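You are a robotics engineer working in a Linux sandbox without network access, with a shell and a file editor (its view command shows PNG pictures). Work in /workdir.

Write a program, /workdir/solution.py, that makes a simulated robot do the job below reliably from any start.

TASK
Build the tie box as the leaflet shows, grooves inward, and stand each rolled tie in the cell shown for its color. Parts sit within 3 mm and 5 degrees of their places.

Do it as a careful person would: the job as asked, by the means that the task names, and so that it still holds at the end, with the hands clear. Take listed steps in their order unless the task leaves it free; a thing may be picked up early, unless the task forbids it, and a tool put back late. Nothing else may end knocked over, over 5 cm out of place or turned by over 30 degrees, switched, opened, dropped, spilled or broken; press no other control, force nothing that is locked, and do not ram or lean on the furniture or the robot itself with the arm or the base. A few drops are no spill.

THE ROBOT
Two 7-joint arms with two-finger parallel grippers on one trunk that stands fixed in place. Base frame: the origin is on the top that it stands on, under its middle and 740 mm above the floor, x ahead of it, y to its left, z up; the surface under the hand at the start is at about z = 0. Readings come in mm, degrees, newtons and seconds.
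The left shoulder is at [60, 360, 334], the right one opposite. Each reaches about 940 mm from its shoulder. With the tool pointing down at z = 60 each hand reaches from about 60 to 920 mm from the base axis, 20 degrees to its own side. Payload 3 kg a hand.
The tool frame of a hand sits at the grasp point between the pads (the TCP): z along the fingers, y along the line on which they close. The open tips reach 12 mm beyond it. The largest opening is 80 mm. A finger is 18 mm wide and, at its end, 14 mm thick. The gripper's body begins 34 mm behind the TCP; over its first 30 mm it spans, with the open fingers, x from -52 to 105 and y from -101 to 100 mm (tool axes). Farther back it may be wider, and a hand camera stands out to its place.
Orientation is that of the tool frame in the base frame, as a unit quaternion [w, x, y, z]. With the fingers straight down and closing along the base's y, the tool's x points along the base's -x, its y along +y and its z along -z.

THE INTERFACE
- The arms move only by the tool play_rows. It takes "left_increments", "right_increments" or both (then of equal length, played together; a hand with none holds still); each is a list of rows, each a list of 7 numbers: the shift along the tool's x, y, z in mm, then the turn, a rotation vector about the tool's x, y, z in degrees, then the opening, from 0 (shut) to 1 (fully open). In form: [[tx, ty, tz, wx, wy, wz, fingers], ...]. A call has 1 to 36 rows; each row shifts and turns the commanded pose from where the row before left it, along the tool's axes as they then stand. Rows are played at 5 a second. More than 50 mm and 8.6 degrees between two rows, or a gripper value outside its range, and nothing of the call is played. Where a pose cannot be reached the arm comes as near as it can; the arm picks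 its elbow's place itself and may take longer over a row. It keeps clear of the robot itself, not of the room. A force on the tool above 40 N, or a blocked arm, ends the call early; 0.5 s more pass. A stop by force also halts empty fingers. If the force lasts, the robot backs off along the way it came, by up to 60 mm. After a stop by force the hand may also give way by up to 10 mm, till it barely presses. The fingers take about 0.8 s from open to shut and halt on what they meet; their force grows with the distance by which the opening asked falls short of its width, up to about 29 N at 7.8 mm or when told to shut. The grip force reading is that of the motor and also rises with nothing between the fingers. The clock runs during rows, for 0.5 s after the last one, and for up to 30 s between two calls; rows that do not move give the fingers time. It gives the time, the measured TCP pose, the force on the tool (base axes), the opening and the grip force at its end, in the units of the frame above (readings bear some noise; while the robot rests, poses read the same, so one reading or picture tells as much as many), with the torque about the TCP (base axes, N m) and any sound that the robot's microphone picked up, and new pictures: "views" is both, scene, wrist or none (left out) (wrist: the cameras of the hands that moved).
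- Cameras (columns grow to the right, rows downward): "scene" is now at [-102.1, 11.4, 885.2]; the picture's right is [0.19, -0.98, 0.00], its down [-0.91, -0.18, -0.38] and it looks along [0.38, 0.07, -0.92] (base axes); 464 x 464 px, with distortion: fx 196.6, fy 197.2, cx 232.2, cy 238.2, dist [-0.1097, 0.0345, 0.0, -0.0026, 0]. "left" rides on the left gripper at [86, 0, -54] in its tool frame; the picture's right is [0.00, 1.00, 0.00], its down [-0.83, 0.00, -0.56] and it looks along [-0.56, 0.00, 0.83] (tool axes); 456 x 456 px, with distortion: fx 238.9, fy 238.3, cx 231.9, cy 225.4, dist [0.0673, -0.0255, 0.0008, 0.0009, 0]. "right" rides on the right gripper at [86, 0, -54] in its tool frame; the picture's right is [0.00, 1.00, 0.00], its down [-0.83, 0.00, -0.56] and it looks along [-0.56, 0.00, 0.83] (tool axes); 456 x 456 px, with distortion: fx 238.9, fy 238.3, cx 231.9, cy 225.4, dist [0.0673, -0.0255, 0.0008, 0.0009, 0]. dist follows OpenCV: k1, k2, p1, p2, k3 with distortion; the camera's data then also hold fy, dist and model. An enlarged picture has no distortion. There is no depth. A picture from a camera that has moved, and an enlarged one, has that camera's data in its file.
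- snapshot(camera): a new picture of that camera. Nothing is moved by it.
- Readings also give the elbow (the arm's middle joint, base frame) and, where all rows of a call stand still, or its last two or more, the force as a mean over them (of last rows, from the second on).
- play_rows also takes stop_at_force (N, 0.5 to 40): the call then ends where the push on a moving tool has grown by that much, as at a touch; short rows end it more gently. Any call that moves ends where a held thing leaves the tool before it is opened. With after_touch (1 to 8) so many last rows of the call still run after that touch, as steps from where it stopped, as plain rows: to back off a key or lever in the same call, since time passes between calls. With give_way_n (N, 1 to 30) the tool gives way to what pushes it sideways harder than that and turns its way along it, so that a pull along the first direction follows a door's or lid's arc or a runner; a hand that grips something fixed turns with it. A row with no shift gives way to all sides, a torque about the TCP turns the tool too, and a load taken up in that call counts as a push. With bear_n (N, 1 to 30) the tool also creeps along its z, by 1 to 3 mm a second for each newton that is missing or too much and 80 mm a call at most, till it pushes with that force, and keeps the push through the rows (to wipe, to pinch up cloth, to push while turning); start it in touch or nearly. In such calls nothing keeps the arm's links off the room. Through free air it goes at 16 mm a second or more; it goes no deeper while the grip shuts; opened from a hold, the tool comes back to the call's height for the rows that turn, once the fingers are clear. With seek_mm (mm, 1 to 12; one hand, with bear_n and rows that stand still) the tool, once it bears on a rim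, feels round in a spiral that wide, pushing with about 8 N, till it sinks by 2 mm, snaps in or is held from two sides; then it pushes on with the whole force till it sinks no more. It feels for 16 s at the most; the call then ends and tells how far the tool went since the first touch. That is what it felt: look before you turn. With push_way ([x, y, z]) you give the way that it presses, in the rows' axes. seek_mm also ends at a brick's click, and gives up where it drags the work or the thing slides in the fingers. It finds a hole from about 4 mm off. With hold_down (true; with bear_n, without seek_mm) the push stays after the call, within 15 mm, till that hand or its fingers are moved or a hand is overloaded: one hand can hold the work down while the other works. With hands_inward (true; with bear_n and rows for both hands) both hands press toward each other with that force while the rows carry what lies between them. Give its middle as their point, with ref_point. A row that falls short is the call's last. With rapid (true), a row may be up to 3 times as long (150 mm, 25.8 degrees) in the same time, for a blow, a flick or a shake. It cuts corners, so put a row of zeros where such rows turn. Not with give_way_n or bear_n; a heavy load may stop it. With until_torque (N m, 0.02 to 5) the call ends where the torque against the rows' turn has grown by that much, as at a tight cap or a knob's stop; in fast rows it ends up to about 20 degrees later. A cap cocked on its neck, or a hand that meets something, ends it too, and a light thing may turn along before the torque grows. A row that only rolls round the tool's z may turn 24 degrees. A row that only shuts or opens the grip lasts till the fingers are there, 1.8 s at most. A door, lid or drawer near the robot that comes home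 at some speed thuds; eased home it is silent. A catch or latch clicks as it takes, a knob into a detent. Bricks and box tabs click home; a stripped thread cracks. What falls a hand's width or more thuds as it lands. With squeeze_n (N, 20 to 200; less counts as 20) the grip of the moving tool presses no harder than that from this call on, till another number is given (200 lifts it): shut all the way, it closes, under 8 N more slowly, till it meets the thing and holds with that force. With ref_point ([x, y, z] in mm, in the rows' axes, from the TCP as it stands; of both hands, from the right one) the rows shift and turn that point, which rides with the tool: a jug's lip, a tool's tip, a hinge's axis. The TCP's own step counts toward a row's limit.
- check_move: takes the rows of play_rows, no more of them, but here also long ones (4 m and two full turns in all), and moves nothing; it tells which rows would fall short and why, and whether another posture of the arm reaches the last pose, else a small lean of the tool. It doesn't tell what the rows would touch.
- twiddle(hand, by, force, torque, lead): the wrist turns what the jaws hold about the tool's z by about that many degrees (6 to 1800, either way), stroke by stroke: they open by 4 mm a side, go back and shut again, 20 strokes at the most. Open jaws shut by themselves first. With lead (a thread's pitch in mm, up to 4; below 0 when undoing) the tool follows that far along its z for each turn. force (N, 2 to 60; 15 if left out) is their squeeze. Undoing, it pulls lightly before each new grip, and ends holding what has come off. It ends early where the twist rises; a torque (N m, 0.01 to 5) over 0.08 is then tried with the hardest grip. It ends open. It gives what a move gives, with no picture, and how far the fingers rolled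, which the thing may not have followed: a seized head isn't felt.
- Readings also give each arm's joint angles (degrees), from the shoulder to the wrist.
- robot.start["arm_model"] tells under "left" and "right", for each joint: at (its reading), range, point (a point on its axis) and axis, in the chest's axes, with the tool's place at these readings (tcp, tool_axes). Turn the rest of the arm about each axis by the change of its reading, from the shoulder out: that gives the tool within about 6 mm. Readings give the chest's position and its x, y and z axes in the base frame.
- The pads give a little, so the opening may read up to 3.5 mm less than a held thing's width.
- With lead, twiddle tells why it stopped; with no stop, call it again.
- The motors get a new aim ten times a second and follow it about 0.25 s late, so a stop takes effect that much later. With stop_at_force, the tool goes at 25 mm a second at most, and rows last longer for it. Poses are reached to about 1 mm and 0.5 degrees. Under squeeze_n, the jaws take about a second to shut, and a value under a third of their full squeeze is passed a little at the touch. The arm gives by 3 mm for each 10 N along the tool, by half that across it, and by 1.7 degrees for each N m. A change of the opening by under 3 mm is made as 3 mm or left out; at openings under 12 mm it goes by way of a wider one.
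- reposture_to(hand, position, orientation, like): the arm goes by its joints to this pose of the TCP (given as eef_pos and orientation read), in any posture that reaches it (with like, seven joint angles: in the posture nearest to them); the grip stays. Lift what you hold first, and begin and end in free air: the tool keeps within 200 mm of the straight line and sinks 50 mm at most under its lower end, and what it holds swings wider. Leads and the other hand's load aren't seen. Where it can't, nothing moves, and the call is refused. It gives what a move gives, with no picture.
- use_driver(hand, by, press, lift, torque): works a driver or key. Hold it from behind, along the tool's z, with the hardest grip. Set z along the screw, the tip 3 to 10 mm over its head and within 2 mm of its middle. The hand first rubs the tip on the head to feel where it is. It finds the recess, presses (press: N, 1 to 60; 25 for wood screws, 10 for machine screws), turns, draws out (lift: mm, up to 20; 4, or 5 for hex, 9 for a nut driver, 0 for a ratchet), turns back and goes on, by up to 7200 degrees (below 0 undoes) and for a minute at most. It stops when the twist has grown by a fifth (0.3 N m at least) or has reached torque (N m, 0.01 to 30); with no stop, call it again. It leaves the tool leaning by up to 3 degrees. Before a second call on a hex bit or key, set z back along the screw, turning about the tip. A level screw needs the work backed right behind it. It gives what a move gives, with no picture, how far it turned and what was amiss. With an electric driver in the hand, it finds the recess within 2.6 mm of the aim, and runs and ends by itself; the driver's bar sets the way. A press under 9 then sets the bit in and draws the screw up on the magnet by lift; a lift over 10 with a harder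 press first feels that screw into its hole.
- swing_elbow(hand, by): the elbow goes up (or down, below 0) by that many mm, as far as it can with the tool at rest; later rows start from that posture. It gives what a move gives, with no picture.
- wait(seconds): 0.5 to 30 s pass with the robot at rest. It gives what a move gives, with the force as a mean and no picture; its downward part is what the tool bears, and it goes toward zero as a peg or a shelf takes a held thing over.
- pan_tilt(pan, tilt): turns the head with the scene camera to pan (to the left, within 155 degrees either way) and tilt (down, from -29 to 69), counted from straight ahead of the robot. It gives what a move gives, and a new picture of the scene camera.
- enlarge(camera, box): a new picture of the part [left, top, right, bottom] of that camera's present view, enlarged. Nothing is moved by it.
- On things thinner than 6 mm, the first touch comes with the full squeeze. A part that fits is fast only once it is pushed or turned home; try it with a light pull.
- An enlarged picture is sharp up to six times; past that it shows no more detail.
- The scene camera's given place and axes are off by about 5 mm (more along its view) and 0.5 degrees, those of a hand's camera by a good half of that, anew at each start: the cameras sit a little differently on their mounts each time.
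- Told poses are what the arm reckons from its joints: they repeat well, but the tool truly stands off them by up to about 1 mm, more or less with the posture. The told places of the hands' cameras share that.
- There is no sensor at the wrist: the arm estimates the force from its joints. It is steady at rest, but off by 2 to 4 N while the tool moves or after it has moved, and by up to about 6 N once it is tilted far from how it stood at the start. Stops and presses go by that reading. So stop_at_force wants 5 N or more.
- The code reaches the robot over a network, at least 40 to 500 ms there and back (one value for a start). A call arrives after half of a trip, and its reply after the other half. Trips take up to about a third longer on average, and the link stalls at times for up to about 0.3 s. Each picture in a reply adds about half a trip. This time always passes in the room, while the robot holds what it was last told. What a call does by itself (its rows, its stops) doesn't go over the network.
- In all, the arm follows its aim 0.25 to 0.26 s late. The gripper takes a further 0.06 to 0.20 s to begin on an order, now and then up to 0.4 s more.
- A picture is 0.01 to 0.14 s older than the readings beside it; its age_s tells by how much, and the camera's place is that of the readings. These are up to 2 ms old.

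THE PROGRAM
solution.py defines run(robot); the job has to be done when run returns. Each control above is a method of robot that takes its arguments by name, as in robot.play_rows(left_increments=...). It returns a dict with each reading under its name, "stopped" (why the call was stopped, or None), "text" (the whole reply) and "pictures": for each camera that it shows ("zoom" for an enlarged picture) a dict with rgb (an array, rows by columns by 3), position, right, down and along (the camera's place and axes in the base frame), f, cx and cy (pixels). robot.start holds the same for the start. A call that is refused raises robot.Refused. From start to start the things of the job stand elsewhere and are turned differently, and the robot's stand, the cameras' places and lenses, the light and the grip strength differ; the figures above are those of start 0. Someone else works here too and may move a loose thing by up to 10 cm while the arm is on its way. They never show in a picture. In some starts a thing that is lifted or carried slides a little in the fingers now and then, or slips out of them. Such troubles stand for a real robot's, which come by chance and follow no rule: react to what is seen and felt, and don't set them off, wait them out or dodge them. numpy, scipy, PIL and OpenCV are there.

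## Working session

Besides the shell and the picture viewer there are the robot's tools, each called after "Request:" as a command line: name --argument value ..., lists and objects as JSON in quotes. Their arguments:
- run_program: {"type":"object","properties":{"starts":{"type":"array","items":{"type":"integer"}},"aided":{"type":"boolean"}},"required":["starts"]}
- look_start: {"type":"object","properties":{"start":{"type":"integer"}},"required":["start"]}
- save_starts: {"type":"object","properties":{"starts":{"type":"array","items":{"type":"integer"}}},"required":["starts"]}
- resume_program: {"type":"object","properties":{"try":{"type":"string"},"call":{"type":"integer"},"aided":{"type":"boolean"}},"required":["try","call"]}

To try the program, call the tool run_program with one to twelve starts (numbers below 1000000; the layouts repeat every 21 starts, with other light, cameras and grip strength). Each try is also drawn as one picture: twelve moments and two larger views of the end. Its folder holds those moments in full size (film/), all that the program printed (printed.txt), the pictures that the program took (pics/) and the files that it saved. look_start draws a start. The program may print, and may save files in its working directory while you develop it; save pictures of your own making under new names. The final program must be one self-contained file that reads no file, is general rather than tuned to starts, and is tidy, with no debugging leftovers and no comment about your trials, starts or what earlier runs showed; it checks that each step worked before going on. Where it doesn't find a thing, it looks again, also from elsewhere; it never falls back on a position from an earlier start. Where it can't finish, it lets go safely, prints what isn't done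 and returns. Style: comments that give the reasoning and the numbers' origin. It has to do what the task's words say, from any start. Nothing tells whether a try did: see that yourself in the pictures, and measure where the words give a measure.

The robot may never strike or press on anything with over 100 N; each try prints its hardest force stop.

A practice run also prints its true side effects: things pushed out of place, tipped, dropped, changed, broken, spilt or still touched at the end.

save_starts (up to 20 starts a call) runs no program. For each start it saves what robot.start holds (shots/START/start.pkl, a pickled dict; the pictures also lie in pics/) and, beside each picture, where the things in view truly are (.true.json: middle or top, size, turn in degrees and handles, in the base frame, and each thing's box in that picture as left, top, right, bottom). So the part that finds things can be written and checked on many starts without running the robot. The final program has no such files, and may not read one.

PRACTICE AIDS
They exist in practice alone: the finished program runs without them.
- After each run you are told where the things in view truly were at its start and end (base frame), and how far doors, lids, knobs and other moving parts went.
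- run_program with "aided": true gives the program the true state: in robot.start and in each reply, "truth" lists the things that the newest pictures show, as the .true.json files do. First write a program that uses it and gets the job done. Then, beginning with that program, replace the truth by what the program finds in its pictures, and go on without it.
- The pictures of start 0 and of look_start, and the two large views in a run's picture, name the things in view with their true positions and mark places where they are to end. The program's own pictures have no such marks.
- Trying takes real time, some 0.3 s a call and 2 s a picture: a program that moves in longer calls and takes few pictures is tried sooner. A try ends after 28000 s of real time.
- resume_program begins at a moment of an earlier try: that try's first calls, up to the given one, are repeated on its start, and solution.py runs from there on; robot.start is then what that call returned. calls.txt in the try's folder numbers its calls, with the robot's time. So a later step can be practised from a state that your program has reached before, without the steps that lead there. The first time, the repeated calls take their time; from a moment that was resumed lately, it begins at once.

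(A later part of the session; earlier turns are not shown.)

```bash
cd /workdir && cat src/i_job.py
```

```text
# ---------------------------------------------------------------------------------------------- making room

STANDING = [np.eye(3)]


def lying(shape):
    """The quarter turns that lay a part on its side."""
    return [rot(axis, angle) for axis in ((0,) if shape.long else (0, 1)) for angle in (90, -90)]


class Mover(Builder):
    """Moves things on the table: out of the hands' way, or back on their feet."""

    def free_poses(self, shape, turns):
        """Poses on the bare table after one of these turns, at six spots with room, in easy reach of both arms if that can be."""
        spots, yaws = lattice(range(200, 600, 20), range(-560, 561, 20), [15]), np.arange(0, 360, 30)
        points = spots[:, None, None] + rot(2, yaws)[:, None, :, 0] * np.linspace(-1, 1, 7)[:, None] * shape.half[0] * shape.long
        bare = CELL * cv2.distanceTransform(self.bare.astype(np.uint8), cv2.DIST_L2, 3)
        room = np.min([solid.distance(points) for solid in self.solids() + self.kept_free]
                      + [Picture.sample(bare, (points[..., 1::-1] - GRID[0, 0, ::-1]) / CELL)], 0).min(-1)
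        shoulders = np.array([norm(spots[:, :2] - hand.arm.shoulder[:2]) for hand in self.hands])
        merit = np.minimum(room.max(1), 95) - .1 * np.abs(shoulders - 470).min(0) - .03 * shoulders.max(0)
        merit[(room.max(1) < 45) | (norm(spots[:, :2]) < 230) | (shoulders.min(0) < 270)] = -np.inf
        poses = []
        for _ in range(6):
            best = merit.argmax()
            poses += [upright(*spots[best, :2], 0, yaw) @ shape.resting(R)
                      for yaw in yaws[(room[best] >= 45) & np.isfinite(merit[best])] for R in turns]
            merit[norm(spots - spots[best]) < 70] = -np.inf
        return poses

    def ways_to_rest(self, hand, shape, grip, poses, but=()):
        """Yields how the hand can leave a part at these poses: (cost, posture, tool pose above, the part's pose)."""
        space = self.space(hand, span(shape, grip) + LET_GO, but)
        for pose in poses:
            way = space.way_down(raised(pose, 3) @ grip, 60)
            if way[1] is not None:
                yield *way, pose

    def set_down(self, hand, goal=None):
        """Stands the held part on the table, so that it can be carried on to `goal` well, or lays it where it can be stood up."""
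        def cost_of_going_on(pose):
            there = Thing(thing.name, shape, pose)
            return self.plan_lift(there).cost if there.fallen else 0 if goal is None else self.plan(there, [goal])[0].cost

        thing, shape, grip = hand.held, hand.held.shape, inv(hand.gripped)
        for turns in STANDING, lying(shape):
            ways = sorted(self.ways_to_rest(hand, shape, grip, self.free_poses(shape, turns)), key=lambda way: way[0])
            if ways:
                break
        else:
            raise Trouble(f'no room to put the {thing.name} down')
        _, posture, above, pose = min(ways[:24:2], key=lambda way: way[0] + min(cost_of_going_on(way[3]), 1e3))
        log('===== set down', thing.name, hand.name, pose[:2, 3], yaw_of(pose), 'tilt %.0f' % tilt_of(pose))  #D
        self.travel(hand, posture)
        lift = (above - pose @ grip)[:3, 3]
        if not shape.round:
            self.find_load(hand, self.shoot(hand), 6) or self.find_load(hand, self.shoot(hand), 15)
        grasp = pose @ inv(hand.in_hand)
        hand.move(raised(grasp, 14), stop_at_force=12)
        hand.move(raised(grasp, -6), step=2, stop_at_force=8)
        log('down', (hand.pose @ hand.in_hand - pose)[:3, 3], hand.force)  #D
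        self.let_go(hand, frame((hand.pose - grasp)[:3, 3] * (1, 1, 0)) @ pose, lift)
        self.confirm(hand, thing)

    def plan_handover(self, giver):
        """How the other hand can take a board by its faces from one that holds it by its edges.

        Both lean toward each other.  Returns the giver's posture, the taker's grip, and its posture and pose before it closes in.
        """
        taker, shape, held = self.other(giver), giver.held.shape, inv(giver.gripped)
        along = held[0, 3] - np.copysign(HANDS_APART, held[0, 3])
        grips = turned(frame((along, 0, shape.height - 10), FINGERS_DOWN), (0, 180))
        space, options = self.space(giver, giver.width, load=load_spheres(shape, giver.gripped)), []
        for x, z, yaw, roll in itertools.product((350, 450, 550), (180, 270), range(0, 360, 30), (30, 45, 60)):
            pose = frame((x, 0, z), rot(2, yaw) @ rot(0, -roll * np.sign(held[1, 2])))
            if space.hand_gap(pose @ held) > 30:
                options += [(cost + z / 10 + abs(roll - 45) / 2, q, pose) for cost, q in space.best_postures(pose @ held, 1)]
        best = np.inf, None
        for cost, q, pose in sorted(options, key=lambda option: option[0]):
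            for grip in grips * int(cost + 30 < best[0]):
                more, *way = self.space(taker, HANDOVER_OPENING, other=giver.spheres(q)).way_down(pose @ grip, 40)
                best = min(best, (cost + more, q, grip, *way), key=lambda option: option[0])
        if best[1] is None:
            raise Trouble(f'cannot hand the {giver.held.name} over')
        log('===== hand over', giver.name, round(best[0]), best[1], best[3], best[4][:3, 3])  #D
        return best[1:]

    def hand_over(self, giver):
        """Passes a board that is held by its edges, and so cannot be stood up, to the other hand."""
        taker, thing, shape = self.other(giver), giver.held, giver.held.shape
        q, grip, posture, _ = self.plan_handover(giver)
        self.travel(giver, q)
        self.find_load(giver, self.shoot(giver), 6)
        taker.grip(HANDOVER_OPENING)
        self.go(taker, posture)
        pictures, pose = [self.shoot(hand) for hand in self.hands], giver.pose @ giver.in_hand
        pose, share, length = fit(pictures, shape, pose, (2, 2, 2, 1, 1, 3), [])
        log('  handed %.2f %d' % (share, length), difference(giver.pose @ giver.in_hand, pose))  #D
        if share < .5 or not self.close_on(taker, pose @ grip @ frame((0, 0, -50)), pose @ grip, shape.thickness):
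            raise Trouble(f'the {taker.name} hand does not get hold of the {thing.name}')
        giver.held = None
        taker.hold(thing, between_pads(shape, inv(taker.pose) @ pose), shape.thickness)
        giver.grip(giver.span + 14)
        giver.move(giver.aim @ frame((0, 0, -45)))
        return taker

    def plan_lift(self, thing, but=()):
        """The best way to take a part in order to stand it on the table, or else to lay it there."""
        shape, best = thing.shape, Move()
        space_for = functools.cache(lambda hand, width: self.space(hand, width, [thing, *but]))
        standing = functools.cache(lambda: self.free_poses(shape, STANDING))
        for (cost, grip), hand in itertools.product(sorted(grips(shape) + rescue_grips(shape), key=lambda grip: grip[0]), self.hands):
            if cost + 5 < best.cost:
                more, *way, source = best_way(space_for(hand, round(opening(shape, grip))), shape, thing.pose, grip)
                if cost + more < best.cost and not shape.long and not any(self.ways_to_rest(hand, shape, grip, standing(), [thing])):
                    more += 150
                if cost + more < best.cost:
                    best = Move(cost + more, hand, grip, source, pick=way)
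        return best

    def plan_shove(self, thing, but=(), anyhow=False):
        """How to push a part along one of its own axes, with the shut fingers: to where a hand can take it, or `anyhow`.

        Returns the hand (or None), the tool pose behind the part, the way down to it, and the shift.
        """
        shape, middle, space = thing.shape, thing.pose @ thing.shape.middle, self.space(self.hands[0], 0, [thing, *but])
        inner = lattice(*[np.linspace(2 - half, half - 2, int(half / 4) + 2) for half in shape.half])
        inner = inner[shape.hull[0].distance(apply(shape.middle, inner)) < -1.9]

        def depth(pose):    # of the part in other things
            return -space.gap(apply(pose @ shape.middle, inner), np.zeros(len(inner)), space.things + space.body)

        options = []
        for axis, sign in itertools.product(np.flatnonzero(np.abs(middle[2, :3]) < .6), (1, -1)):
            back = middle[:3, 3] - sign * shape.half[axis] * middle[:3, axis]
            ahead = upright(*back[:2], 0, np.degrees(np.arctan2(*sign * middle[1::-1, axis])))
            # The shut fingers reach 10 mm along the tool's x and 15 mm along its y; they come down 6 mm behind the part.
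            starts = [(abs(lean) + below / 2, ahead @ frame((-16 - 5 * (yaw % 180 > 0), 0, max(back[2] - 12 + below, 1.7) + 12 + abs(lean) / 12),
                                                        rot(2, yaw) @ FINGERS_DOWN @ rot(1, lean)))
                      for yaw in range(0, 360, 90) for lean in (0, -15, 15, 30) for below in (0, 8)]
            for distance in range(10, 231, 10):
                shift = ahead[:3, 0] * distance
                starts = [(cost, start) for cost, start in starts if space.hand_gap(frame(shift) @ start) > 1]
                pose = frame(shift) @ thing.pose
                if not starts or depth(pose) > max(depth(thing.pose), 0) + 1:
                    break
                if distance in (30, 60, 100, 150, 230):
                    flat = at_rest(shape, pose, np.inf)
                    lift = self.plan_lift(Thing(thing.name, shape, flat if depth(flat) < 0 else pose), [thing, *but])
                    more = 230 - distance if anyhow else lift.cost + distance / 5
                    options += [(cost + more, start, shift) for cost, start in starts]
        hand, start, way = self.approach(sorted((option[:2] for option in options), key=lambda option: option[0]), 0, but)
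        return hand, start, way, min((option for option in options if option[1] is start), key=lambda option: option[0], default=[None])[-1]

    def shove(self, thing, anyhow=False):
        """Pushes a part that no hand can take to a better place; False if that is not possible either."""
        hand, start, (posture, above), shift = self.plan_shove(thing, (), anyhow)
        log('===== shove', thing.name, hand and (hand.name, start[:3, 3], shift))  #D
        if hand is None:
            return False
        hand.grip(0)
        self.travel(hand, posture)
        hand.move(above)
        hand.trim(.5)
        if not hand.move(raised(start, -2.5), stop_at_force=8):    # a board is thin, so the tips feel for the table
            hand.move(raised(hand.pose, 1.5))
        if hand.pose[2, 3] < start[2, 3] + 4:
            before = hand.pose
            hand.move(frame(shift * (1 + 6 / norm(shift))) @ hand.aim, stop_at_force=12)
            log('  shoved', (hand.pose - before)[:3, 3], hand.force, bool(hand.stopped))  #D
            thing.pose = frame((hand.pose - before)[:3, 3]) @ thing.pose
        hand.move(frame(-4 * shift / norm(shift)) @ hand.pose, frame((above - start)[:3, 3]) @ hand.pose)
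        self.forget(thing)
        return True

    def set_aside(self, thing, goal=None):
        """Moves a part to a free spot; False if no hand can take it."""
        move = self.plan_lift(thing)
        log('===== set aside', thing.name, move.hand and (move.hand.name, round(move.cost), move.grip[:3, 3], move.grip[:3, 2]))  #D
        if move.hand and self.take(thing, move):
            by_edges = thing.shape.long and move.hand.span > thing.shape.thickness
            self.set_down(self.hand_over(move.hand) if by_edges else move.hand, goal)
        return bool(move.hand)

    def make_room(self, things, spots, possible):
        """Sets aside one of the things near the spots, if `possible(some things)` says that it helps to be rid of them."""
        nearest = sorted(things, key=lambda thing: norm(thing.spot - np.array(spots)).min())[:5]
        for count in range(1, len(nearest) + 1):
            if possible(nearest[:count]) and any(self.set_aside(thing) for thing in nearest[:count][::-1]):
                return True
        return False

    def clear_away(self, part, goal=None):
        """Gets a part out to a free spot, or does what comes first for that."""
        others = [thing for thing in self.spare() if thing is not part]
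        if not (self.set_aside(part, goal) or self.make_room(others, [part.spot], lambda but: self.plan_lift(part, but).hand)
                or self.shove(part) or self.make_room(others, [part.spot], lambda but: self.plan_shove(part, but)[0])
                or self.shove(part, anyhow=True)):
            raise Trouble(f'cannot reach the {part.name}')

    def plan_slide(self):
        """The peg and the shift that draw the base away from the arms' feet, if a peg stands too near one for the hands.

        It is pulled nearly along the diagonal through that peg, so that it trails without turning.
        """
        def crowding(pose):    # about the cost of planning a post onto the worst peg
            feet = np.array([hand.arm.shoulder[:2] for hand in self.hands] + [(0, 0)])
            return max(200 - norm(apply(pose, ring(PEGS, [0]))[:, None, :2] - feet).min(), 0) ** 2 / 50

        fixed = [thing for thing in self.things if thing is not self.base and thing not in self.loose()]
        best = crowding(self.base.pose) - 10, None, None
        for peg, angle, distance in itertools.product(ring(PEGS, [0]), (0, -12, 12, -24, 24), (30, 42, 60, 80, 100)):
            shift = distance * rot(2, angle) @ self.base.pose[:3, :3] @ peg / norm(peg)
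            cost = crowding(frame(shift) @ self.base.pose) + .2 * distance + .2 * abs(angle) + 30 * (distance > 45)
            if cost < best[0] and not self.in_the_way(shift, fixed):
                best = min(best, (cost + 15 * len(self.in_the_way(shift, self.loose())), peg, shift), key=lambda option: option[0])
        return best[1:]

    def in_the_way(self, shift, things):
        """Those of the things that the base would come near if it slid by the shift."""
        points = apply(self.base.pose, lattice(np.linspace(-127, 127, 27), np.linspace(-91, 91, 19), [10]))
        points = np.vstack([points + shift / 2, points + shift])
        return [thing for thing in things if min(solid.distance(points).min() for solid in thing.solids) < 9]

    def slide_base(self):
        """Draws the base out by a peg if the hands need more room, or clears its way; False if there is nothing to do."""
        peg, shift = self.plan_slide()
        if peg is None:
            return False
        log('===== slide', peg, shift)  #D
        self.kept_free = [self.base.solids[0].moved(frame(share * shift)) for share in (.5, 1)]
        if self.in_the_way(shift, self.loose()):
            return any(self.set_aside(thing) for thing in self.in_the_way(shift, self.loose()))
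        space = self.space(self.hands[0], 20, [self.base])
        grasps = [(lean, self.base.pose @ frame(peg + (0, 0, FLOOR + 15 + lean / 8), rot(2, yaw) @ FINGERS_DOWN @ rot(1, lean)))
                  for lean in (0, 15, 30) for yaw in range(0, 360, 90)]
        hand, grasp, (posture, above) = self.approach([(cost, grasp) for cost, grasp in grasps if space.hand_gap(frame(shift) @ grasp) > 3], 20, [self.base])
        if hand is None:
            return False
        hand.grip(20)
        self.travel(hand, posture)
        before = self.base.pose
        if not self.find_box(self.shoot(hand), 6):
            raise Trouble('lost sight of the base')
        grasp, above = (level(self.base.pose) @ inv(before) @ pose for pose in (grasp, above))
        if self.close_on(hand, above, grasp, 8):
            hand.move(frame(shift) @ grasp, stop_at_force=18)
            self.put_base(level(hand.pose @ inv(grasp) @ self.base.pose))
            hand.grip(20)
            hand.move(frame((above - grasp)[:3, 3]) @ hand.aim)
        self.inspect()
        return True


# ---------------------------------------------------------------------------------------------- the job

class Job(Mover):
    """Works through the leaflet's steps, and tries again after a mishap."""

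    def __init__(self, robot):
        super().__init__(robot)
        self.steps = list(STEPS)    # those for the ties are added once the leaflet is read
        self.goal = None            # where the part in hand is bound for

    def open_steps(self):
        """The steps that are not done yet, each with its free places."""
        def free(name, place):
            return not any(thing.name == name and norm((thing.place - place)[:3, 3]) < 1 for thing in self.seated())

        steps = [(name, [place for place in places if free(name, place)]) for name, places in self.steps]
        return [(name, places) for name, places in steps if places]

    def adopt(self):
        """Counts a part as built in if it has dropped into a place of its own, and checks it there."""
        for thing, (name, places) in itertools.product(self.spare(), self.open_steps()):
            for place in places * (thing.name == name):
                seat, rough = inv(self.base.pose) @ thing.pose, 4 if thing.shape.round else 1
                place = most_like(thing.shape, place, seat)
                off = difference(place, seat)
                if norm(off[:3]) < 2.5 * rough and norm(off[3:]) < 8 * rough:
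                    thing.place, thing.seat = place, place @ frame((*off[:2], 0))
                    log('===== adopt', name, off)  #D
                    return self.inspect()

    def fill(self, parts, places):
        """Puts one of the parts into one of the places, or makes room for that."""
        moves = [self.plan(thing, [self.base.pose @ place for place in places]) for thing in parts]
        costs = np.minimum([[move.cost for move in row] for row in moves], 1e4)
        i, j = min(zip(*linear_sum_assignment(costs)), key=lambda pair: costs[pair])
        part, move, self.goal = parts[i], moves[i][j], self.base.pose @ places[j]
        if move.hand is None:
            others = [thing for thing in self.loose() if thing is not part]
            if not self.make_room(others, [part.spot, self.goal[:2, 3]], lambda but: self.plan(part, [self.goal], but)[0].hand):
                self.clear_away(part, self.goal)    # to where another grip is possible
            return
        log('=====', part.name, move.hand.name, round(move.cost), 'lean %.0f' % np.degrees(np.arcsin(move.grip[2, 0])), move.grip[:3, 3], places[j][:2, 3])  #D
        if self.take(part, move):
            seen = self.insert(move.hand, move, places[j])
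            if not seen or part.shape.long or part.shape is POST and len(places) == 1:    # the next board goes by these measures
                self.inspect()

    def advance(self):
        """Does the next thing that the box needs; False if it needs nothing more."""
        self.search_table()
        self.adopt()
        astray = [thing for thing in self.spare() if thing.fallen or self.base.solids[0].distance(np.r_[thing.spot, 9]) < 10]
        if not astray and len(self.spare()) in (len(TIES), 0):    # the box stands, or it is full
            self.tidy()
        if self.missing() or not self.open_steps():
            return bool(self.missing())
        name, places = self.open_steps()[0]
        if astray and (astray[0].name != name or tilt_of(astray[0].pose) > (6 if astray[0].shape.round else 50)):
            self.clear_away(astray[0], self.base.pose @ places[0] if astray[0].name == name else None)
        elif astray or self.seated() or not self.slide_base():
            self.fill(astray[:1] or [thing for thing in self.spare() if thing.name == name], places)
        return True

    def free_hands(self):
        """Brings the hands up and clear, and puts down what they hold."""
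        for hand in self.hands:
            hand.settle()
            if hand.has_lost_its_part():
                log('DROPPED', hand.held.name, hand.pose[:3, 3])  #D
                self.leads.append((2, (hand.pose @ hand.in_hand @ hand.held.shape.middle)[:2, 3]))
                hand.held = None
        for hand in self.hands:
            hand.aim, lift = hand.pose, (165 if hand.held else 125) - hand.pose[2, 3]
            if not (hand.held or hand.opening):
                hand.grip(hand.width + LET_GO)
            if lift > 0:
                try:
                    hand.move(raised(hand.pose, lift), stop_at_force=15)
                except Trouble:    # no room straight up: back along the fingers
                    hand.move(hand.pose @ frame((0, 0, -min(lift, 60))), stop_at_force=15)
        for hand in self.hands:
            if hand.held:
                self.set_down(hand, self.goal)

    def persist(self, step, *repairs):
        """Does a step; if it goes wrong, does the repairs and tries again, six times in all."""
        for attempt in range(6):
            try:
                for repair in repairs * bool(attempt):
                    repair()
                return step()
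            except (Trouble, self.robot.Refused, ValueError) as trouble:
                log('TROUBLE', traceback.format_exc(-2))  #D
                print(f'{trouble}; looking again')
        raise Trouble('a step keeps failing')

    def prepare(self):
        self.persist(self.withdraw, self.free_hands)
        self.persist(self.survey, self.free_hands)
        colours = self.persist(self.read_leaflet, self.free_hands)
        self.steps += [(colour + ' tie', [cell]) for colour, cell in zip(colours, CELLS)]

    def build(self):
        counts = []
        while self.persist(self.advance, self.free_hands, self.follow_leads, self.inspect):
            counts.append(len(self.seated()))
            if len(counts) - np.argmax(counts) > 15:
                raise Trouble('no part has gone in for a long time')
        self.persist(self.park, self.free_hands)

    def stand_down(self):
        """Leaves the hands empty and clear.  A part that has no free spot is lowered where it is, not dropped."""
        try:
            self.free_hands()
        except Trouble:
            for hand in self.hands:
                if hand.held:
                    hand.move(raised(hand.pose, -hand.pose[2, 3]), stop_at_force=8)
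                    self.let_go(hand, hand.pose @ hand.in_hand, (0, 0, 80))
        self.park()


def run(robot):
    job = Job(robot)
    try:
        job.prepare()
        job.build()
        print('The box is built and each tie stands in its cell.')
    except Exception as trouble:    # whatever it is, the hands must not be left holding or touching anything
        log(traceback.format_exc())  #D
        undone = [f'{len(places)} x {name}' for name, places in job.open_steps()] + ['the ties'] * (len(job.steps) == len(STEPS))
        print(f'Giving up: {trouble}.  Not done: {", ".join(undone) or "the last check"}.')
        try:
            job.stand_down()
        except (Trouble, robot.Refused) as trouble:
            print(f'The arms stay where they are: {trouble}.')
```

```bash
cd /workdir && cat src/a_head.py src/b_arm.py
```

```text
"""Builds the tie box of the leaflet and stands the six ties in their cells.

All lengths are in mm and all angles in degrees.  Poses are 4 x 4 matrices in the robot's base frame.
"""
import copy
import functools
import itertools
import re

import cv2
import numpy as np
from scipy.optimize import least_squares, linear_sum_assignment
from scipy.signal import fftconvolve
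from scipy.spatial.transform import Rotation


class Trouble(Exception):
    """A step did not work; the caller looks again and retries, or gives up."""


# ---------------------------------------------------------------------------------------------- poses

def rot(axis, angle):
    """Rotation matrices about axis 0, 1 or 2, for one angle or an array of them."""
    a = np.radians(angle)
    i, j = (axis + 1) % 3, (axis + 2) % 3
    R = np.zeros(np.shape(a) + (3, 3))
    R[..., axis, axis] = 1
    R[..., i, i] = R[..., j, j] = np.cos(a)
    R[..., j, i] = np.sin(a)
    R[..., i, j] = -np.sin(a)
    return R


def frame(position=(0, 0, 0), R=np.eye(3)):
    T = np.eye(4)
    T[:3, :3], T[:3, 3] = R, position
    return T


def upright(x, y, z=0, yaw=0):
    return frame((x, y, z), rot(2, yaw))


def raised(T, dz):
    return frame((0, 0, dz)) @ T


def inv(T):
    return frame(-T[:3, :3].T @ T[:3, 3], T[:3, :3].T)


def apply(T, points):
    return np.asarray(points, float) @ T[:3, :3].T + T[:3, 3]


def motion(v):
    """The pose of a shift v[:3] and a rotation vector v[3:]."""
    return frame(v[:3], Rotation.from_rotvec(v[3:], degrees=True).as_matrix())


def difference(A, B):
    """Shift and rotation vector that lead from pose A to pose B, in A's axes."""
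    D = inv(A) @ B
    return np.r_[D[:3, 3], Rotation.from_matrix(D[:3, :3]).as_rotvec(degrees=True)]


def yaw_of(T):
    return np.degrees(np.arctan2(T[1, 0], T[0, 0]))


def level(T, z=0):
    return upright(T[0, 3], T[1, 3], z, yaw_of(T))


def tilt_of(T):
    return np.degrees(np.arccos(np.clip(T[2, 2], -1, 1)))


def norm(v):
    return np.linalg.norm(v, axis=-1)


class Solid:
    """A box of half sizes `half` round `pose`, its upright edges rounded by `radius` (so also a cylinder)."""

    def __init__(self, pose, half, radius=0):
        self.pose, self.half, self.radius = pose, np.array(half, float), radius

    def moved(self, T):
        return Solid(T @ self.pose, self.half, self.radius)

    def distance(self, points):
        d = np.abs((points - self.pose[:3, 3]) @ self.pose[:3, :3]) - self.half
        a, b = d[..., 0] + self.radius, d[..., 1] + self.radius
        side = np.hypot(np.maximum(a, 0), np.maximum(b, 0)) + np.minimum(np.maximum(a, b), 0) - self.radius
        return np.hypot(np.maximum(side, 0), np.maximum(d[..., 2], 0)) + np.minimum(np.maximum(side, d[..., 2]), 0)

    def entry(self, eye, points, grow):
        """At what share of the way from the eye to each point the solid, grown by `grow`, is met; infinite if never.

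        Round solids count as octagons.
        """
        axes, half = self.pose[:3, :3], self.half + grow
        if self.radius:
            axes = np.c_[axes, axes[:, :2] @ [[1, 1], [1, -1]] / 2 ** .5]
            half = np.r_[half, [(self.half[:2].sum() - 2 * self.radius) / 2 ** .5 + self.radius + grow] * 2]
        start, way = ((eye - self.pose[:3, 3]) @ axes)[:, None], axes.T @ (points - eye).T + 1e-9
        t0, t1 = (-half[:, None] - start) / way, (half[:, None] - start) / way
        enter, leave = np.minimum(t0, t1).max(0), np.maximum(t0, t1).min(0)
        return np.where((enter < leave) & (leave > 0), enter, np.inf)

    def hides(self, eye, points, grow):
        return self.entry(eye, points, grow) < 1


def block(xs, ys, zs, radius=0):
    """The solid between the given bounds."""
    bounds = np.array([xs, ys, zs], float)
    return Solid(frame(bounds.mean(1)), np.abs(bounds[:, 1] - bounds[:, 0]) / 2, radius)


# ---------------------------------------------------------------------------------------------- the arms

# Link lengths as robot.start["arm_model"] gives them; the left arm is the mirror image of the right one.
UPPER_ARM = np.array([82.5, 0, 316])
FOREARM = np.array([-82.5, 0, 384])
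WRIST_TO_TCP = np.array([-88., 0, 207])
FINGERS_DOWN = np.diag([-1., 1, -1])

# The links as spheres (x, y, z, radius), sized from side views of one arm taken by the other hand's camera.
# Each entry: the joint whose axes they turn with, the point they hang from, the spheres.
LINKS = [
    (0, 'shoulder', [(0, y, 0, 60) for y in (-65, 0, 65)] + [(0, y, -70, 56) for y in (-30, 30)]),
    (2, 'shoulder', [(0, 0, 75, 66), (0, 0, 140, 58), (0, 0, 200, 58), (35, 0, 260, 70)]),
    (3, 'elbow', [(0, -55, 0, 58), (0, 55, 0, 58), (-45, 0, 45, 68), (-82, 0, 105, 58), (-82, 0, 165, 56)]),
    (4, 'wrist', [(0, 45, -165, 44), (0, 72, -110, 40), (0, 78, -55, 42), (0, 68, 0, 50)]),
    (5, 'wrist', [(0, -5, 0, 52), (-45, 0, 15, 48), (-88, 0, -48, 44), (-88, 0, 0, 46), (-88, 0, 45, 46)]),
]
LINK_RADII = np.array([sphere[3] for _, _, spheres in LINKS for sphere in spheres], float)
# The robot stops its arms short of each other; by these spheres it keeps 27 mm, and 48 mm beside the forearm.
BERTHS = np.array([15] * 15 + [36] * 3 + [15] * 5)
SHOULDER_SPHERES = slice(0, 5)
INNER_SPHERES = slice(0, 9)        # shoulder and upper arm, which the folded wrist and the hand can meet
OUTER_SPHERES = slice(14, None)    # from the middle of the forearm to the wrist
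GRIPPER = np.array(
    [(0, 0, -135, 46), (0, -70, -125, 26), (0, 70, -125, 26)]                                   # flange, knob, cable
    + [(0, y, z, 22) for y in np.linspace(-80, 80, 7) for z in (-56, -88)]                      # body
    + [(-43, -9, -52, 10), (-43, 9, -52, 10), (-40, 0, -68, 17)]                                # box on its back
    + [(93, 0, -63, 18), (65, 0, -77, 9), (42, 0, -86, 9)], float)                              # camera and stalk


def hand_spheres(width):
    """The gripper with its fingers at that opening, in the tool frame."""
    finger = [(3, 7, 5, 7), (-3, 7, 5, 7), (0, 8, -3, 8), (0, 14, -14, 9), (0, 17, -26, 10)]
    return np.vstack([GRIPPER, [(x, side * (width / 2 + y), z, r) for x, y, z, r in finger for side in (-1, 1)]])


def hand_blocks(width):
    """What of the gripper can hide things from its own camera, in the tool frame."""
    blocks = [block((-23, 23), (-103, 103), (-110, -33))]
    for side in (-1, 1):
        for half, y0, y1, z0, z1 in (9.5, 0, 15, -6, 12), (10.5, 4, 20, -14, -5), (11.5, 9, 26, -34, -14):
            blocks.append(block((-half, half), (side * (width / 2 + y0), side * (width / 2 + y1)), (z0, z1)))
    return blocks


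class Arm:
    """Kinematics of one arm.  Postures are arrays of seven joint angles, or stacks of them."""

    def __init__(self, name, start):
        model = start['arm_model'][name]
        self.side = 1 if name == 'left' else -1
        self.mirror = np.array([1, -self.side, 1])
        self.shoulder = np.array(start['chest position']) + model['point'][0]
        self.limits = np.array(model['range'])
        self.refused = np.zeros((0, 7))    # postures that the robot would not take, or to which no way was found

    def chain(self, q):
        R, axes = np.eye(3), []
        for joint in range(7):
            R = R @ rot(1 if joint % 2 else 2, q[..., joint])
            axes.append(R)
        elbow = axes[2] @ UPPER_ARM
        return axes, {'shoulder': 0 * elbow, 'elbow': elbow, 'wrist': elbow + axes[3] @ FOREARM}

    def tool(self, q):
        axes, points = self.chain(q)
        T = np.zeros(q.shape[:-1] + (4, 4))
        T[..., :3, :3] = axes[6] * self.mirror * self.mirror[:, None]
        T[..., :3, 3] = self.shoulder + (points['wrist'] + axes[5] @ WRIST_TO_TCP) * self.mirror
        T[..., 3, 3] = 1
        return T

    def link_centres(self, q):
        axes, points = self.chain(q)
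        centres = [points[origin][..., None, :] + np.array(spheres, float)[:, :3] @ np.swapaxes(axes[joint], -1, -2)
                   for joint, origin, spheres in LINKS]
        return self.shoulder + np.concatenate(centres, -2) * self.mirror

    def slack(self, q):
        """How far each joint is from the nearer end of its range."""
        return np.minimum(q - self.limits[:, 0], self.limits[:, 1] - q)

    def postures(self, T, step=3):
        """All postures that put the tool at T, one set for every `step` degrees of the last joint.

        That joint fixes the wrist's place; the distance from the shoulder then gives the elbow's bend,
        and the direction of the shoulder as the wrist sees it gives the two other wrist joints.
        """
        q7 = np.arange(*self.limits[6], step)
        R6 = T[:3, :3] * self.mirror * self.mirror[:, None] @ rot(2, -q7)
        wrist = (T[:3, 3] - self.shoulder) * self.mirror - R6 @ WRIST_TO_TCP
        a, b = norm(UPPER_ARM), norm(FOREARM)
        bent = np.arctan2(UPPER_ARM[0], UPPER_ARM[2]) - np.arctan2(FOREARM[0], FOREARM[2])
        found = []
        with np.errstate(invalid='ignore'):
            q4 = np.degrees(np.arccos((norm(wrist) ** 2 - a * a - b * b) / (2 * a * b)) + bent)
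            v = UPPER_ARM @ rot(1, q4) + FOREARM
            u = np.einsum('nji,nj->ni', R6, wrist)
            sine = -u[:, 1] / v[:, 0]
            for cosine in np.sqrt(1 - sine ** 2), -np.sqrt(1 - sine ** 2):
                q5 = np.degrees(np.arctan2(sine, cosine))
                q6 = (np.degrees(np.arctan2(v[:, 0] * cosine, v[:, 2]) - np.arctan2(u[:, 0], u[:, 2])) + 90) % 360 - 90
                R3 = R6 @ rot(1, -q6) @ rot(2, -q5) @ rot(1, -q4)
                for s in (1, -1):
                    q1 = np.degrees(np.arctan2(s * R3[:, 1, 2], s * R3[:, 0, 2]))
                    q2 = s * np.degrees(np.arccos(R3[:, 2, 2]))
                    q3 = np.degrees(np.arctan2(s * R3[:, 2, 1], -s * R3[:, 2, 0]))
                    found.append(np.c_[q1, q2, q3, q4, q5, q6, q7])
            found = np.vstack(found)
            return found[self.slack(found).min(1) > 3]

    def follow(self, q, poses):
        """The postures that least joint motion gives along a line of tool poses, much as the robot picks them."""
        path = []
        for T in poses:
            for _ in range(3):
                here = self.tool(q + np.vstack([np.zeros(7), 0.01 * np.eye(7)]))
                moves = inv(here[0]) @ np.concatenate([T[None], here[1:]])
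                # 3 mm of shift count as much as one degree of turn.
                v = np.c_[moves[:, :3, 3] / 3, Rotation.from_matrix(moves[:, :3, :3]).as_rotvec(degrees=True)]
                J = v[1:].T / 0.01
                q = q + J.T @ np.linalg.solve(J @ J.T + 1e-4 * np.eye(6), v[0])
            path.append(q if norm(v[0]) < 1 else q * np.nan)

    def strain(self, q):
        """A cost that prefers the elbow up over the line from shoulder to wrist and all joints off their ends."""
        axes, points = self.chain(q)
        swing = np.degrees(np.abs(np.arcsin(axes[3][..., 2, 1])))
        flipped = np.maximum(np.abs(q[..., 2]) - 70, 0) + np.maximum(np.abs(q[..., 4]) - 70, 0)
        low = np.maximum(150 - points['elbow'][..., 2], 0)
        return 0.5 * swing + 0.5 * flipped + 0.2 * low + 3 * np.maximum(14 - self.slack(q), 0).sum(-1)

    def foot(self):
        """The arm's fixed column and its mounting plate."""
        return [solid.moved(frame((*self.shoulder[:2], 0))) for solid in (
            block((-58, 58), (-58, 58), (0, 230), 58), block((-150, 68), (-70, 70), (0, 100), 66),
            block((-160, 76), (-92, 92), (0, 20), 70))]

    def preserve(self):
        """The room round the foot that the robot keeps the other arm out of: mainly a box, with 10 mm to spare."""
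        return [solid.moved(frame((*self.shoulder[:2], 0))) for solid in (
            block((-68, 68), (-68, 68), (0, 230), 68), block((-165, 79), (-87, 87), (0, 149)),
            block((-100, 100), (-75, 75), (0, 149), 75))]

    def unlike(self, q, others):
        """Under 1 if the posture, or the tool pose that it gives, is much like one of the others."""
        if not len(others):
            return np.full(q.shape[:-1], 1e3)
        joints = np.abs(q[..., None, :6] - others[:, :6]).max(-1) / 8
        D = self.tool(q)[..., None, :3, :] - self.tool(others)[:, :3]
        tool = np.maximum(norm(D[..., 3]) / 20, np.abs(D[..., :3]).max((-1, -2)) / np.radians(25))
        return np.minimum(joints, tool).min(-1)


# The scene camera's mast: a drum, a platform on it, and a pole that leans back by 11 degrees.
MAST = [block((-48, 48), (-48, 48), (0, 60), 48), block((-36, 36), (-36, 36), (0, 88), 20),
        block((-110, 74), (-23, 23), (86, 106)),
        block((-17, 17), (-17, 17), (0, 800), 12).moved(frame((-2, 0, 104), rot(1, -11)))]

# An arm that reached over the camera's head or round the mast's back would not find its way there.
BEHIND_THE_MAST = [block((-190, -50), (-60, 60), (820, 1500)), block((-1000, -110), (-5, 5), (0, 1500))]

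ARM_GAP = 12     # least distance of the arm from anything; its spheres are good to about half of that
HAND_GAP = 1.5   # least distance of the fingers from what stands beside the thing that they take


class Space:
    """Tells how freely one arm can stand and move among the things, with what its hand holds."""

    def __init__(self, arm, things, body, other_arm, width, load=None):
        self.arm, self.things, self.body, self.other_arm = arm, things, body, other_arm
        self.hand, self.shunned = hand_spheres(width), arm.refused
        self.load = np.zeros((0, 4)) if load is None else load

    @staticmethod
    def gap(centres, radii, solids):
        gaps = np.full(centres.shape[:-2], 1e3)
        if centres.shape[-2]:
            low, high = centres.reshape(-1, 3).min(0), centres.reshape(-1, 3).max(0)
            for solid in solids:
                at = solid.pose[:3, 3]
                if norm(at - np.clip(at, low, high)) < norm(solid.half) + radii.max() + 60:
                    gaps = np.minimum(gaps, (solid.distance(centres) - radii).min(-1))
        return gaps

    @staticmethod
    def sphere_gap(centres, radii, others, other_radii):
        squares = ((centres ** 2).sum(-1)[..., None] + (others ** 2).sum(-1)[..., None, :]
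                   - 2 * centres @ np.swapaxes(others, -1, -2))
        return (np.sqrt(np.abs(squares)) - radii[:, None] - other_radii).min((-1, -2))

    def tool_spheres(self, T, with_load):
        spheres = np.vstack([self.hand, self.load]) if with_load else self.hand
        return spheres[:, :3] @ np.swapaxes(T[..., :3, :3], -1, -2) + T[..., None, :3, 3], spheres[:, 3]

    def hand_gap(self, T, with_load=True):
        """Distance of the hand at the pose or poses T from the things on the table."""
        return self.gap(*self.tool_spheres(T, with_load), self.things)

    def arm_gap(self, q):
        """Distance of the links from everything, and of the hand from the robot itself."""
        links = self.arm.link_centres(q)
        hand, hand_radii = self.tool_spheres(self.arm.tool(q), True)
        moving = slice(SHOULDER_SPHERES.stop, None)
        outer = np.concatenate([links[..., OUTER_SPHERES, :], hand], -2)
        outer_radii = np.r_[LINK_RADII[OUTER_SPHERES], hand_radii]
        whole, whole_radii = np.concatenate([links, hand], -2), np.r_[LINK_RADII + BERTHS, hand_radii + 10]
        return np.min([
            self.gap(links[..., moving, :], LINK_RADII[moving], self.things + self.body),
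            self.gap(hand, hand_radii, self.body) + 6,    # the hand's shape is known better
            self.gap(outer, outer_radii, self.arm.foot()),
            self.sphere_gap(outer, outer_radii, links[..., INNER_SPHERES, :], LINK_RADII[INNER_SPHERES]),
            self.sphere_gap(hand, hand_radii, links[..., 12:17, :], LINK_RADII[12:17]) + 10,
            self.sphere_gap(whole, whole_radii, self.other_arm[:, :3], self.other_arm[:, 3]),
            ARM_GAP + 100 * (self.arm.unlike(q, self.shunned) - 1)], axis=0)

    def best_postures(self, T, count, near=None):
        """Up to `count` clearly different, clear postures for the tool pose T, with their costs, best first."""
        q = self.arm.postures(T)
        cost = self.arm.strain(q)
        if near is not None and len(q):
            cost = cost + 0.1 * np.abs(q - near).max(1)
        order = np.argsort(cost)[:60]
        q, cost = q[order], cost[order]
        if len(q):
            gap = self.arm_gap(q)
            cost = np.where(gap > ARM_GAP, cost + 1.5 * np.maximum(35 - gap, 0), np.inf)
        chosen = []
        for i in np.argsort(cost):
            if np.isfinite(cost[i]) and len(chosen) < count and all(np.abs(q[i] - c).max() > 15 for _, c in chosen):
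                chosen.append((cost[i], q[i]))
        return chosen

    def way_down(self, T, lift):
        """How to come to the tool pose T along a line from `lift` higher up: (cost, posture there, pose there).

        The line is as steep as the pads' plane allows, or else it runs along the fingers.
        The cost is infinite if neither is possible.
        """
        if T[2, 2] > -.2 or self.hand_gap(T, with_load=False) < HAND_GAP:
            return np.inf, None, None
        steepest = (0, 0, 1) - T[2, 1] * T[:3, 1]
        for penalty, way in (0, steepest / max(steepest[2], .7)), (20, -T[:3, 2] / max(-T[2, 2], .7)):
            line = np.array([frame(way * lift * share) @ T for share in (1, .66, .33, 0)])
            gap = self.hand_gap(line, with_load=False).min()
            if gap < HAND_GAP or self.gap(*self.tool_spheres(line, False), self.body).min() + 6 < ARM_GAP:
                continue
            options = []
            for _, q in self.best_postures(line[0], 3):
                path = np.vstack([q, self.arm.follow(q, line[1:])])
                if np.isfinite(path).all() and self.arm.slack(path).min() > 3:
                    arm_gap = self.arm_gap(path).min()
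                    if arm_gap > ARM_GAP:
                        cost = self.arm.strain(path).max() + 1.5 * max(35 - arm_gap, 0) + 3 * max(10 - gap, 0)
                        options.append((cost + penalty + 60 * abs(T[2, 1]), q, line[0]))
            if options:
                return min(options, key=lambda option: option[0])
        return np.inf, None, None

    def free_line(self, a, b, arm_gap, hand_gap):
        q = np.linspace(a, b, int(np.abs(b - a).max() / 1.5) + 2)
        return all(self.hand_gap(self.arm.tool(part)).min() > hand_gap and self.arm_gap(part).min() > arm_gap
                   for part in (q[::6], q))

    def arc(self, start, goal, height, inward):
        """Postures that lead the tool round the shoulder, with its lowest point at `height` or more.

        The arc is drawn in by the share `inward` at its middle.  Points of it that the arm cannot reach are left out.
        """
        tools = self.arm.tool(np.array([start, goal]))
        centres, radii = self.tool_spheres(tools, True)
        lows = (centres[..., 2] - radii).min(1)
        a, b = (tools[:, :2, 3] - self.arm.shoulder[:2]) @ (1, 1j)
        path = [start]
        for share in np.linspace(0, 1, int(max(np.abs(goal - start).max() / 35, abs(b - a) / 140)) + 2):
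            even = start + share * (goal - start)
            T = self.arm.tool(even)
            centres, radii = self.tool_spheres(T, True)
            at = a * (b / a) ** share * (1 - inward * np.sin(np.pi * share))
            T[:2, 3] = self.arm.shoulder[:2] + (at.real, at.imag)
            T[2, 3] += max(height, np.interp(share, (0, 1), lows)) - (centres[:, 2] - radii).min()
            q = self.arm.postures(T, 1.5)
            q = q[np.argsort(norm(q - even) + norm(q - path[-1]))[:30]]
            if len(q) and norm(q[0] - even) < 90 and (0 < share < 1 or norm(T[:3, 3] - tools[:, :3, 3]).min() > 10):
                path.append(q[np.argmin(np.arange(len(q)) + 3 * np.maximum(30 - self.arm_gap(q), 0))])
        return path[1:] + [goal]

    def route(self, start, goal):
        """Postures from start to goal between which all joints can turn evenly without touching anything.

        A part is carried just high enough to clear the ties, so that it does not fall far if it slips.
        """
        ends = np.array([start, goal])
        self.shunned = self.shunned[self.arm.unlike(self.shunned, ends) > 1.3]
        room = np.array([self.arm_gap(ends).min(), self.hand_gap(self.arm.tool(ends)).min()]) - 4
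        for margins in (25, 25), (ARM_GAP, 10):
            def free(a, b):
                return self.free_line(a, b, *np.minimum(room, margins))

            if not len(self.load) and free(start, goal):
                return [goal]
            for height, inward in itertools.product((85, 115, 160, 230, 320), (0, .15, -.15, .3, -.4)):
                path = self.arc(start, goal, height, inward)
                if all(map(free, [start] + path, path)):
                    return path
            path = self.detour(start, goal, free)
            if path:
                return path
        self.arm.refused = np.vstack([self.arm.refused, goal])
        raise Trouble('no free way for the arm')

    def detour(self, start, goal, free):
        """Grows a tree of postures from either end till they meet; stepping aside means mostly going up and over.

        The first branches lead the tool straight away, since chance hardly finds the way out of a narrow place.
        """
        random = np.random.default_rng(0)
        trees = [[[start]], [[goal]]]
        for tree, way in itertools.product(trees, np.vstack([(0, 0, 1), ring(circle(1, 8), (0, .7))])):
            branch = tree[0]
            for q in self.arm.follow(branch[0], [frame(way * mm) @ self.arm.tool(branch[0]) for mm in (40, 80, 130, 190)]):
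                if not (self.arm.slack(q).min() > 3 and free(branch[-1], q)):
                    break
                branch = branch + [q]
                tree.append(branch)
        for attempt in range(1500):
            tree, other = trees[attempt % 2], trees[1 - attempt % 2]
            spread = 10 + attempt / 15
            aim = start + random.random() * (goal - start) + spread * random.normal((0, -.5, 0, -1, 0, 1.2, 0), 1)
            aim = np.clip(aim, self.arm.limits[:, 0] + 8, self.arm.limits[:, 1] - 8)
            branch = min(tree, key=lambda path: norm(path[-1] - aim))
            aim = branch[-1] + (aim - branch[-1]) * min(1, random.choice((8, 20, 45)) / np.abs(aim - branch[-1]).max())
            if not free(branch[-1], aim):
                continue
            tree.append(branch + [aim])
            meeting = min(other, key=lambda path: norm(path[-1] - aim))
            if free(aim, meeting[-1]):
                path = (tree[-1] + meeting[::-1])[::-1 if attempt % 2 else 1]
                short = [0]
                while short[-1] < len(path) - 1:
                    short.append(next(j for j in range(len(path) - 1, short[-1], -1)
                                      if j == short[-1] + 1 or free(path[short[-1]], path[j])))
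                return [path[j] for j in short[1:]]
        return None
```

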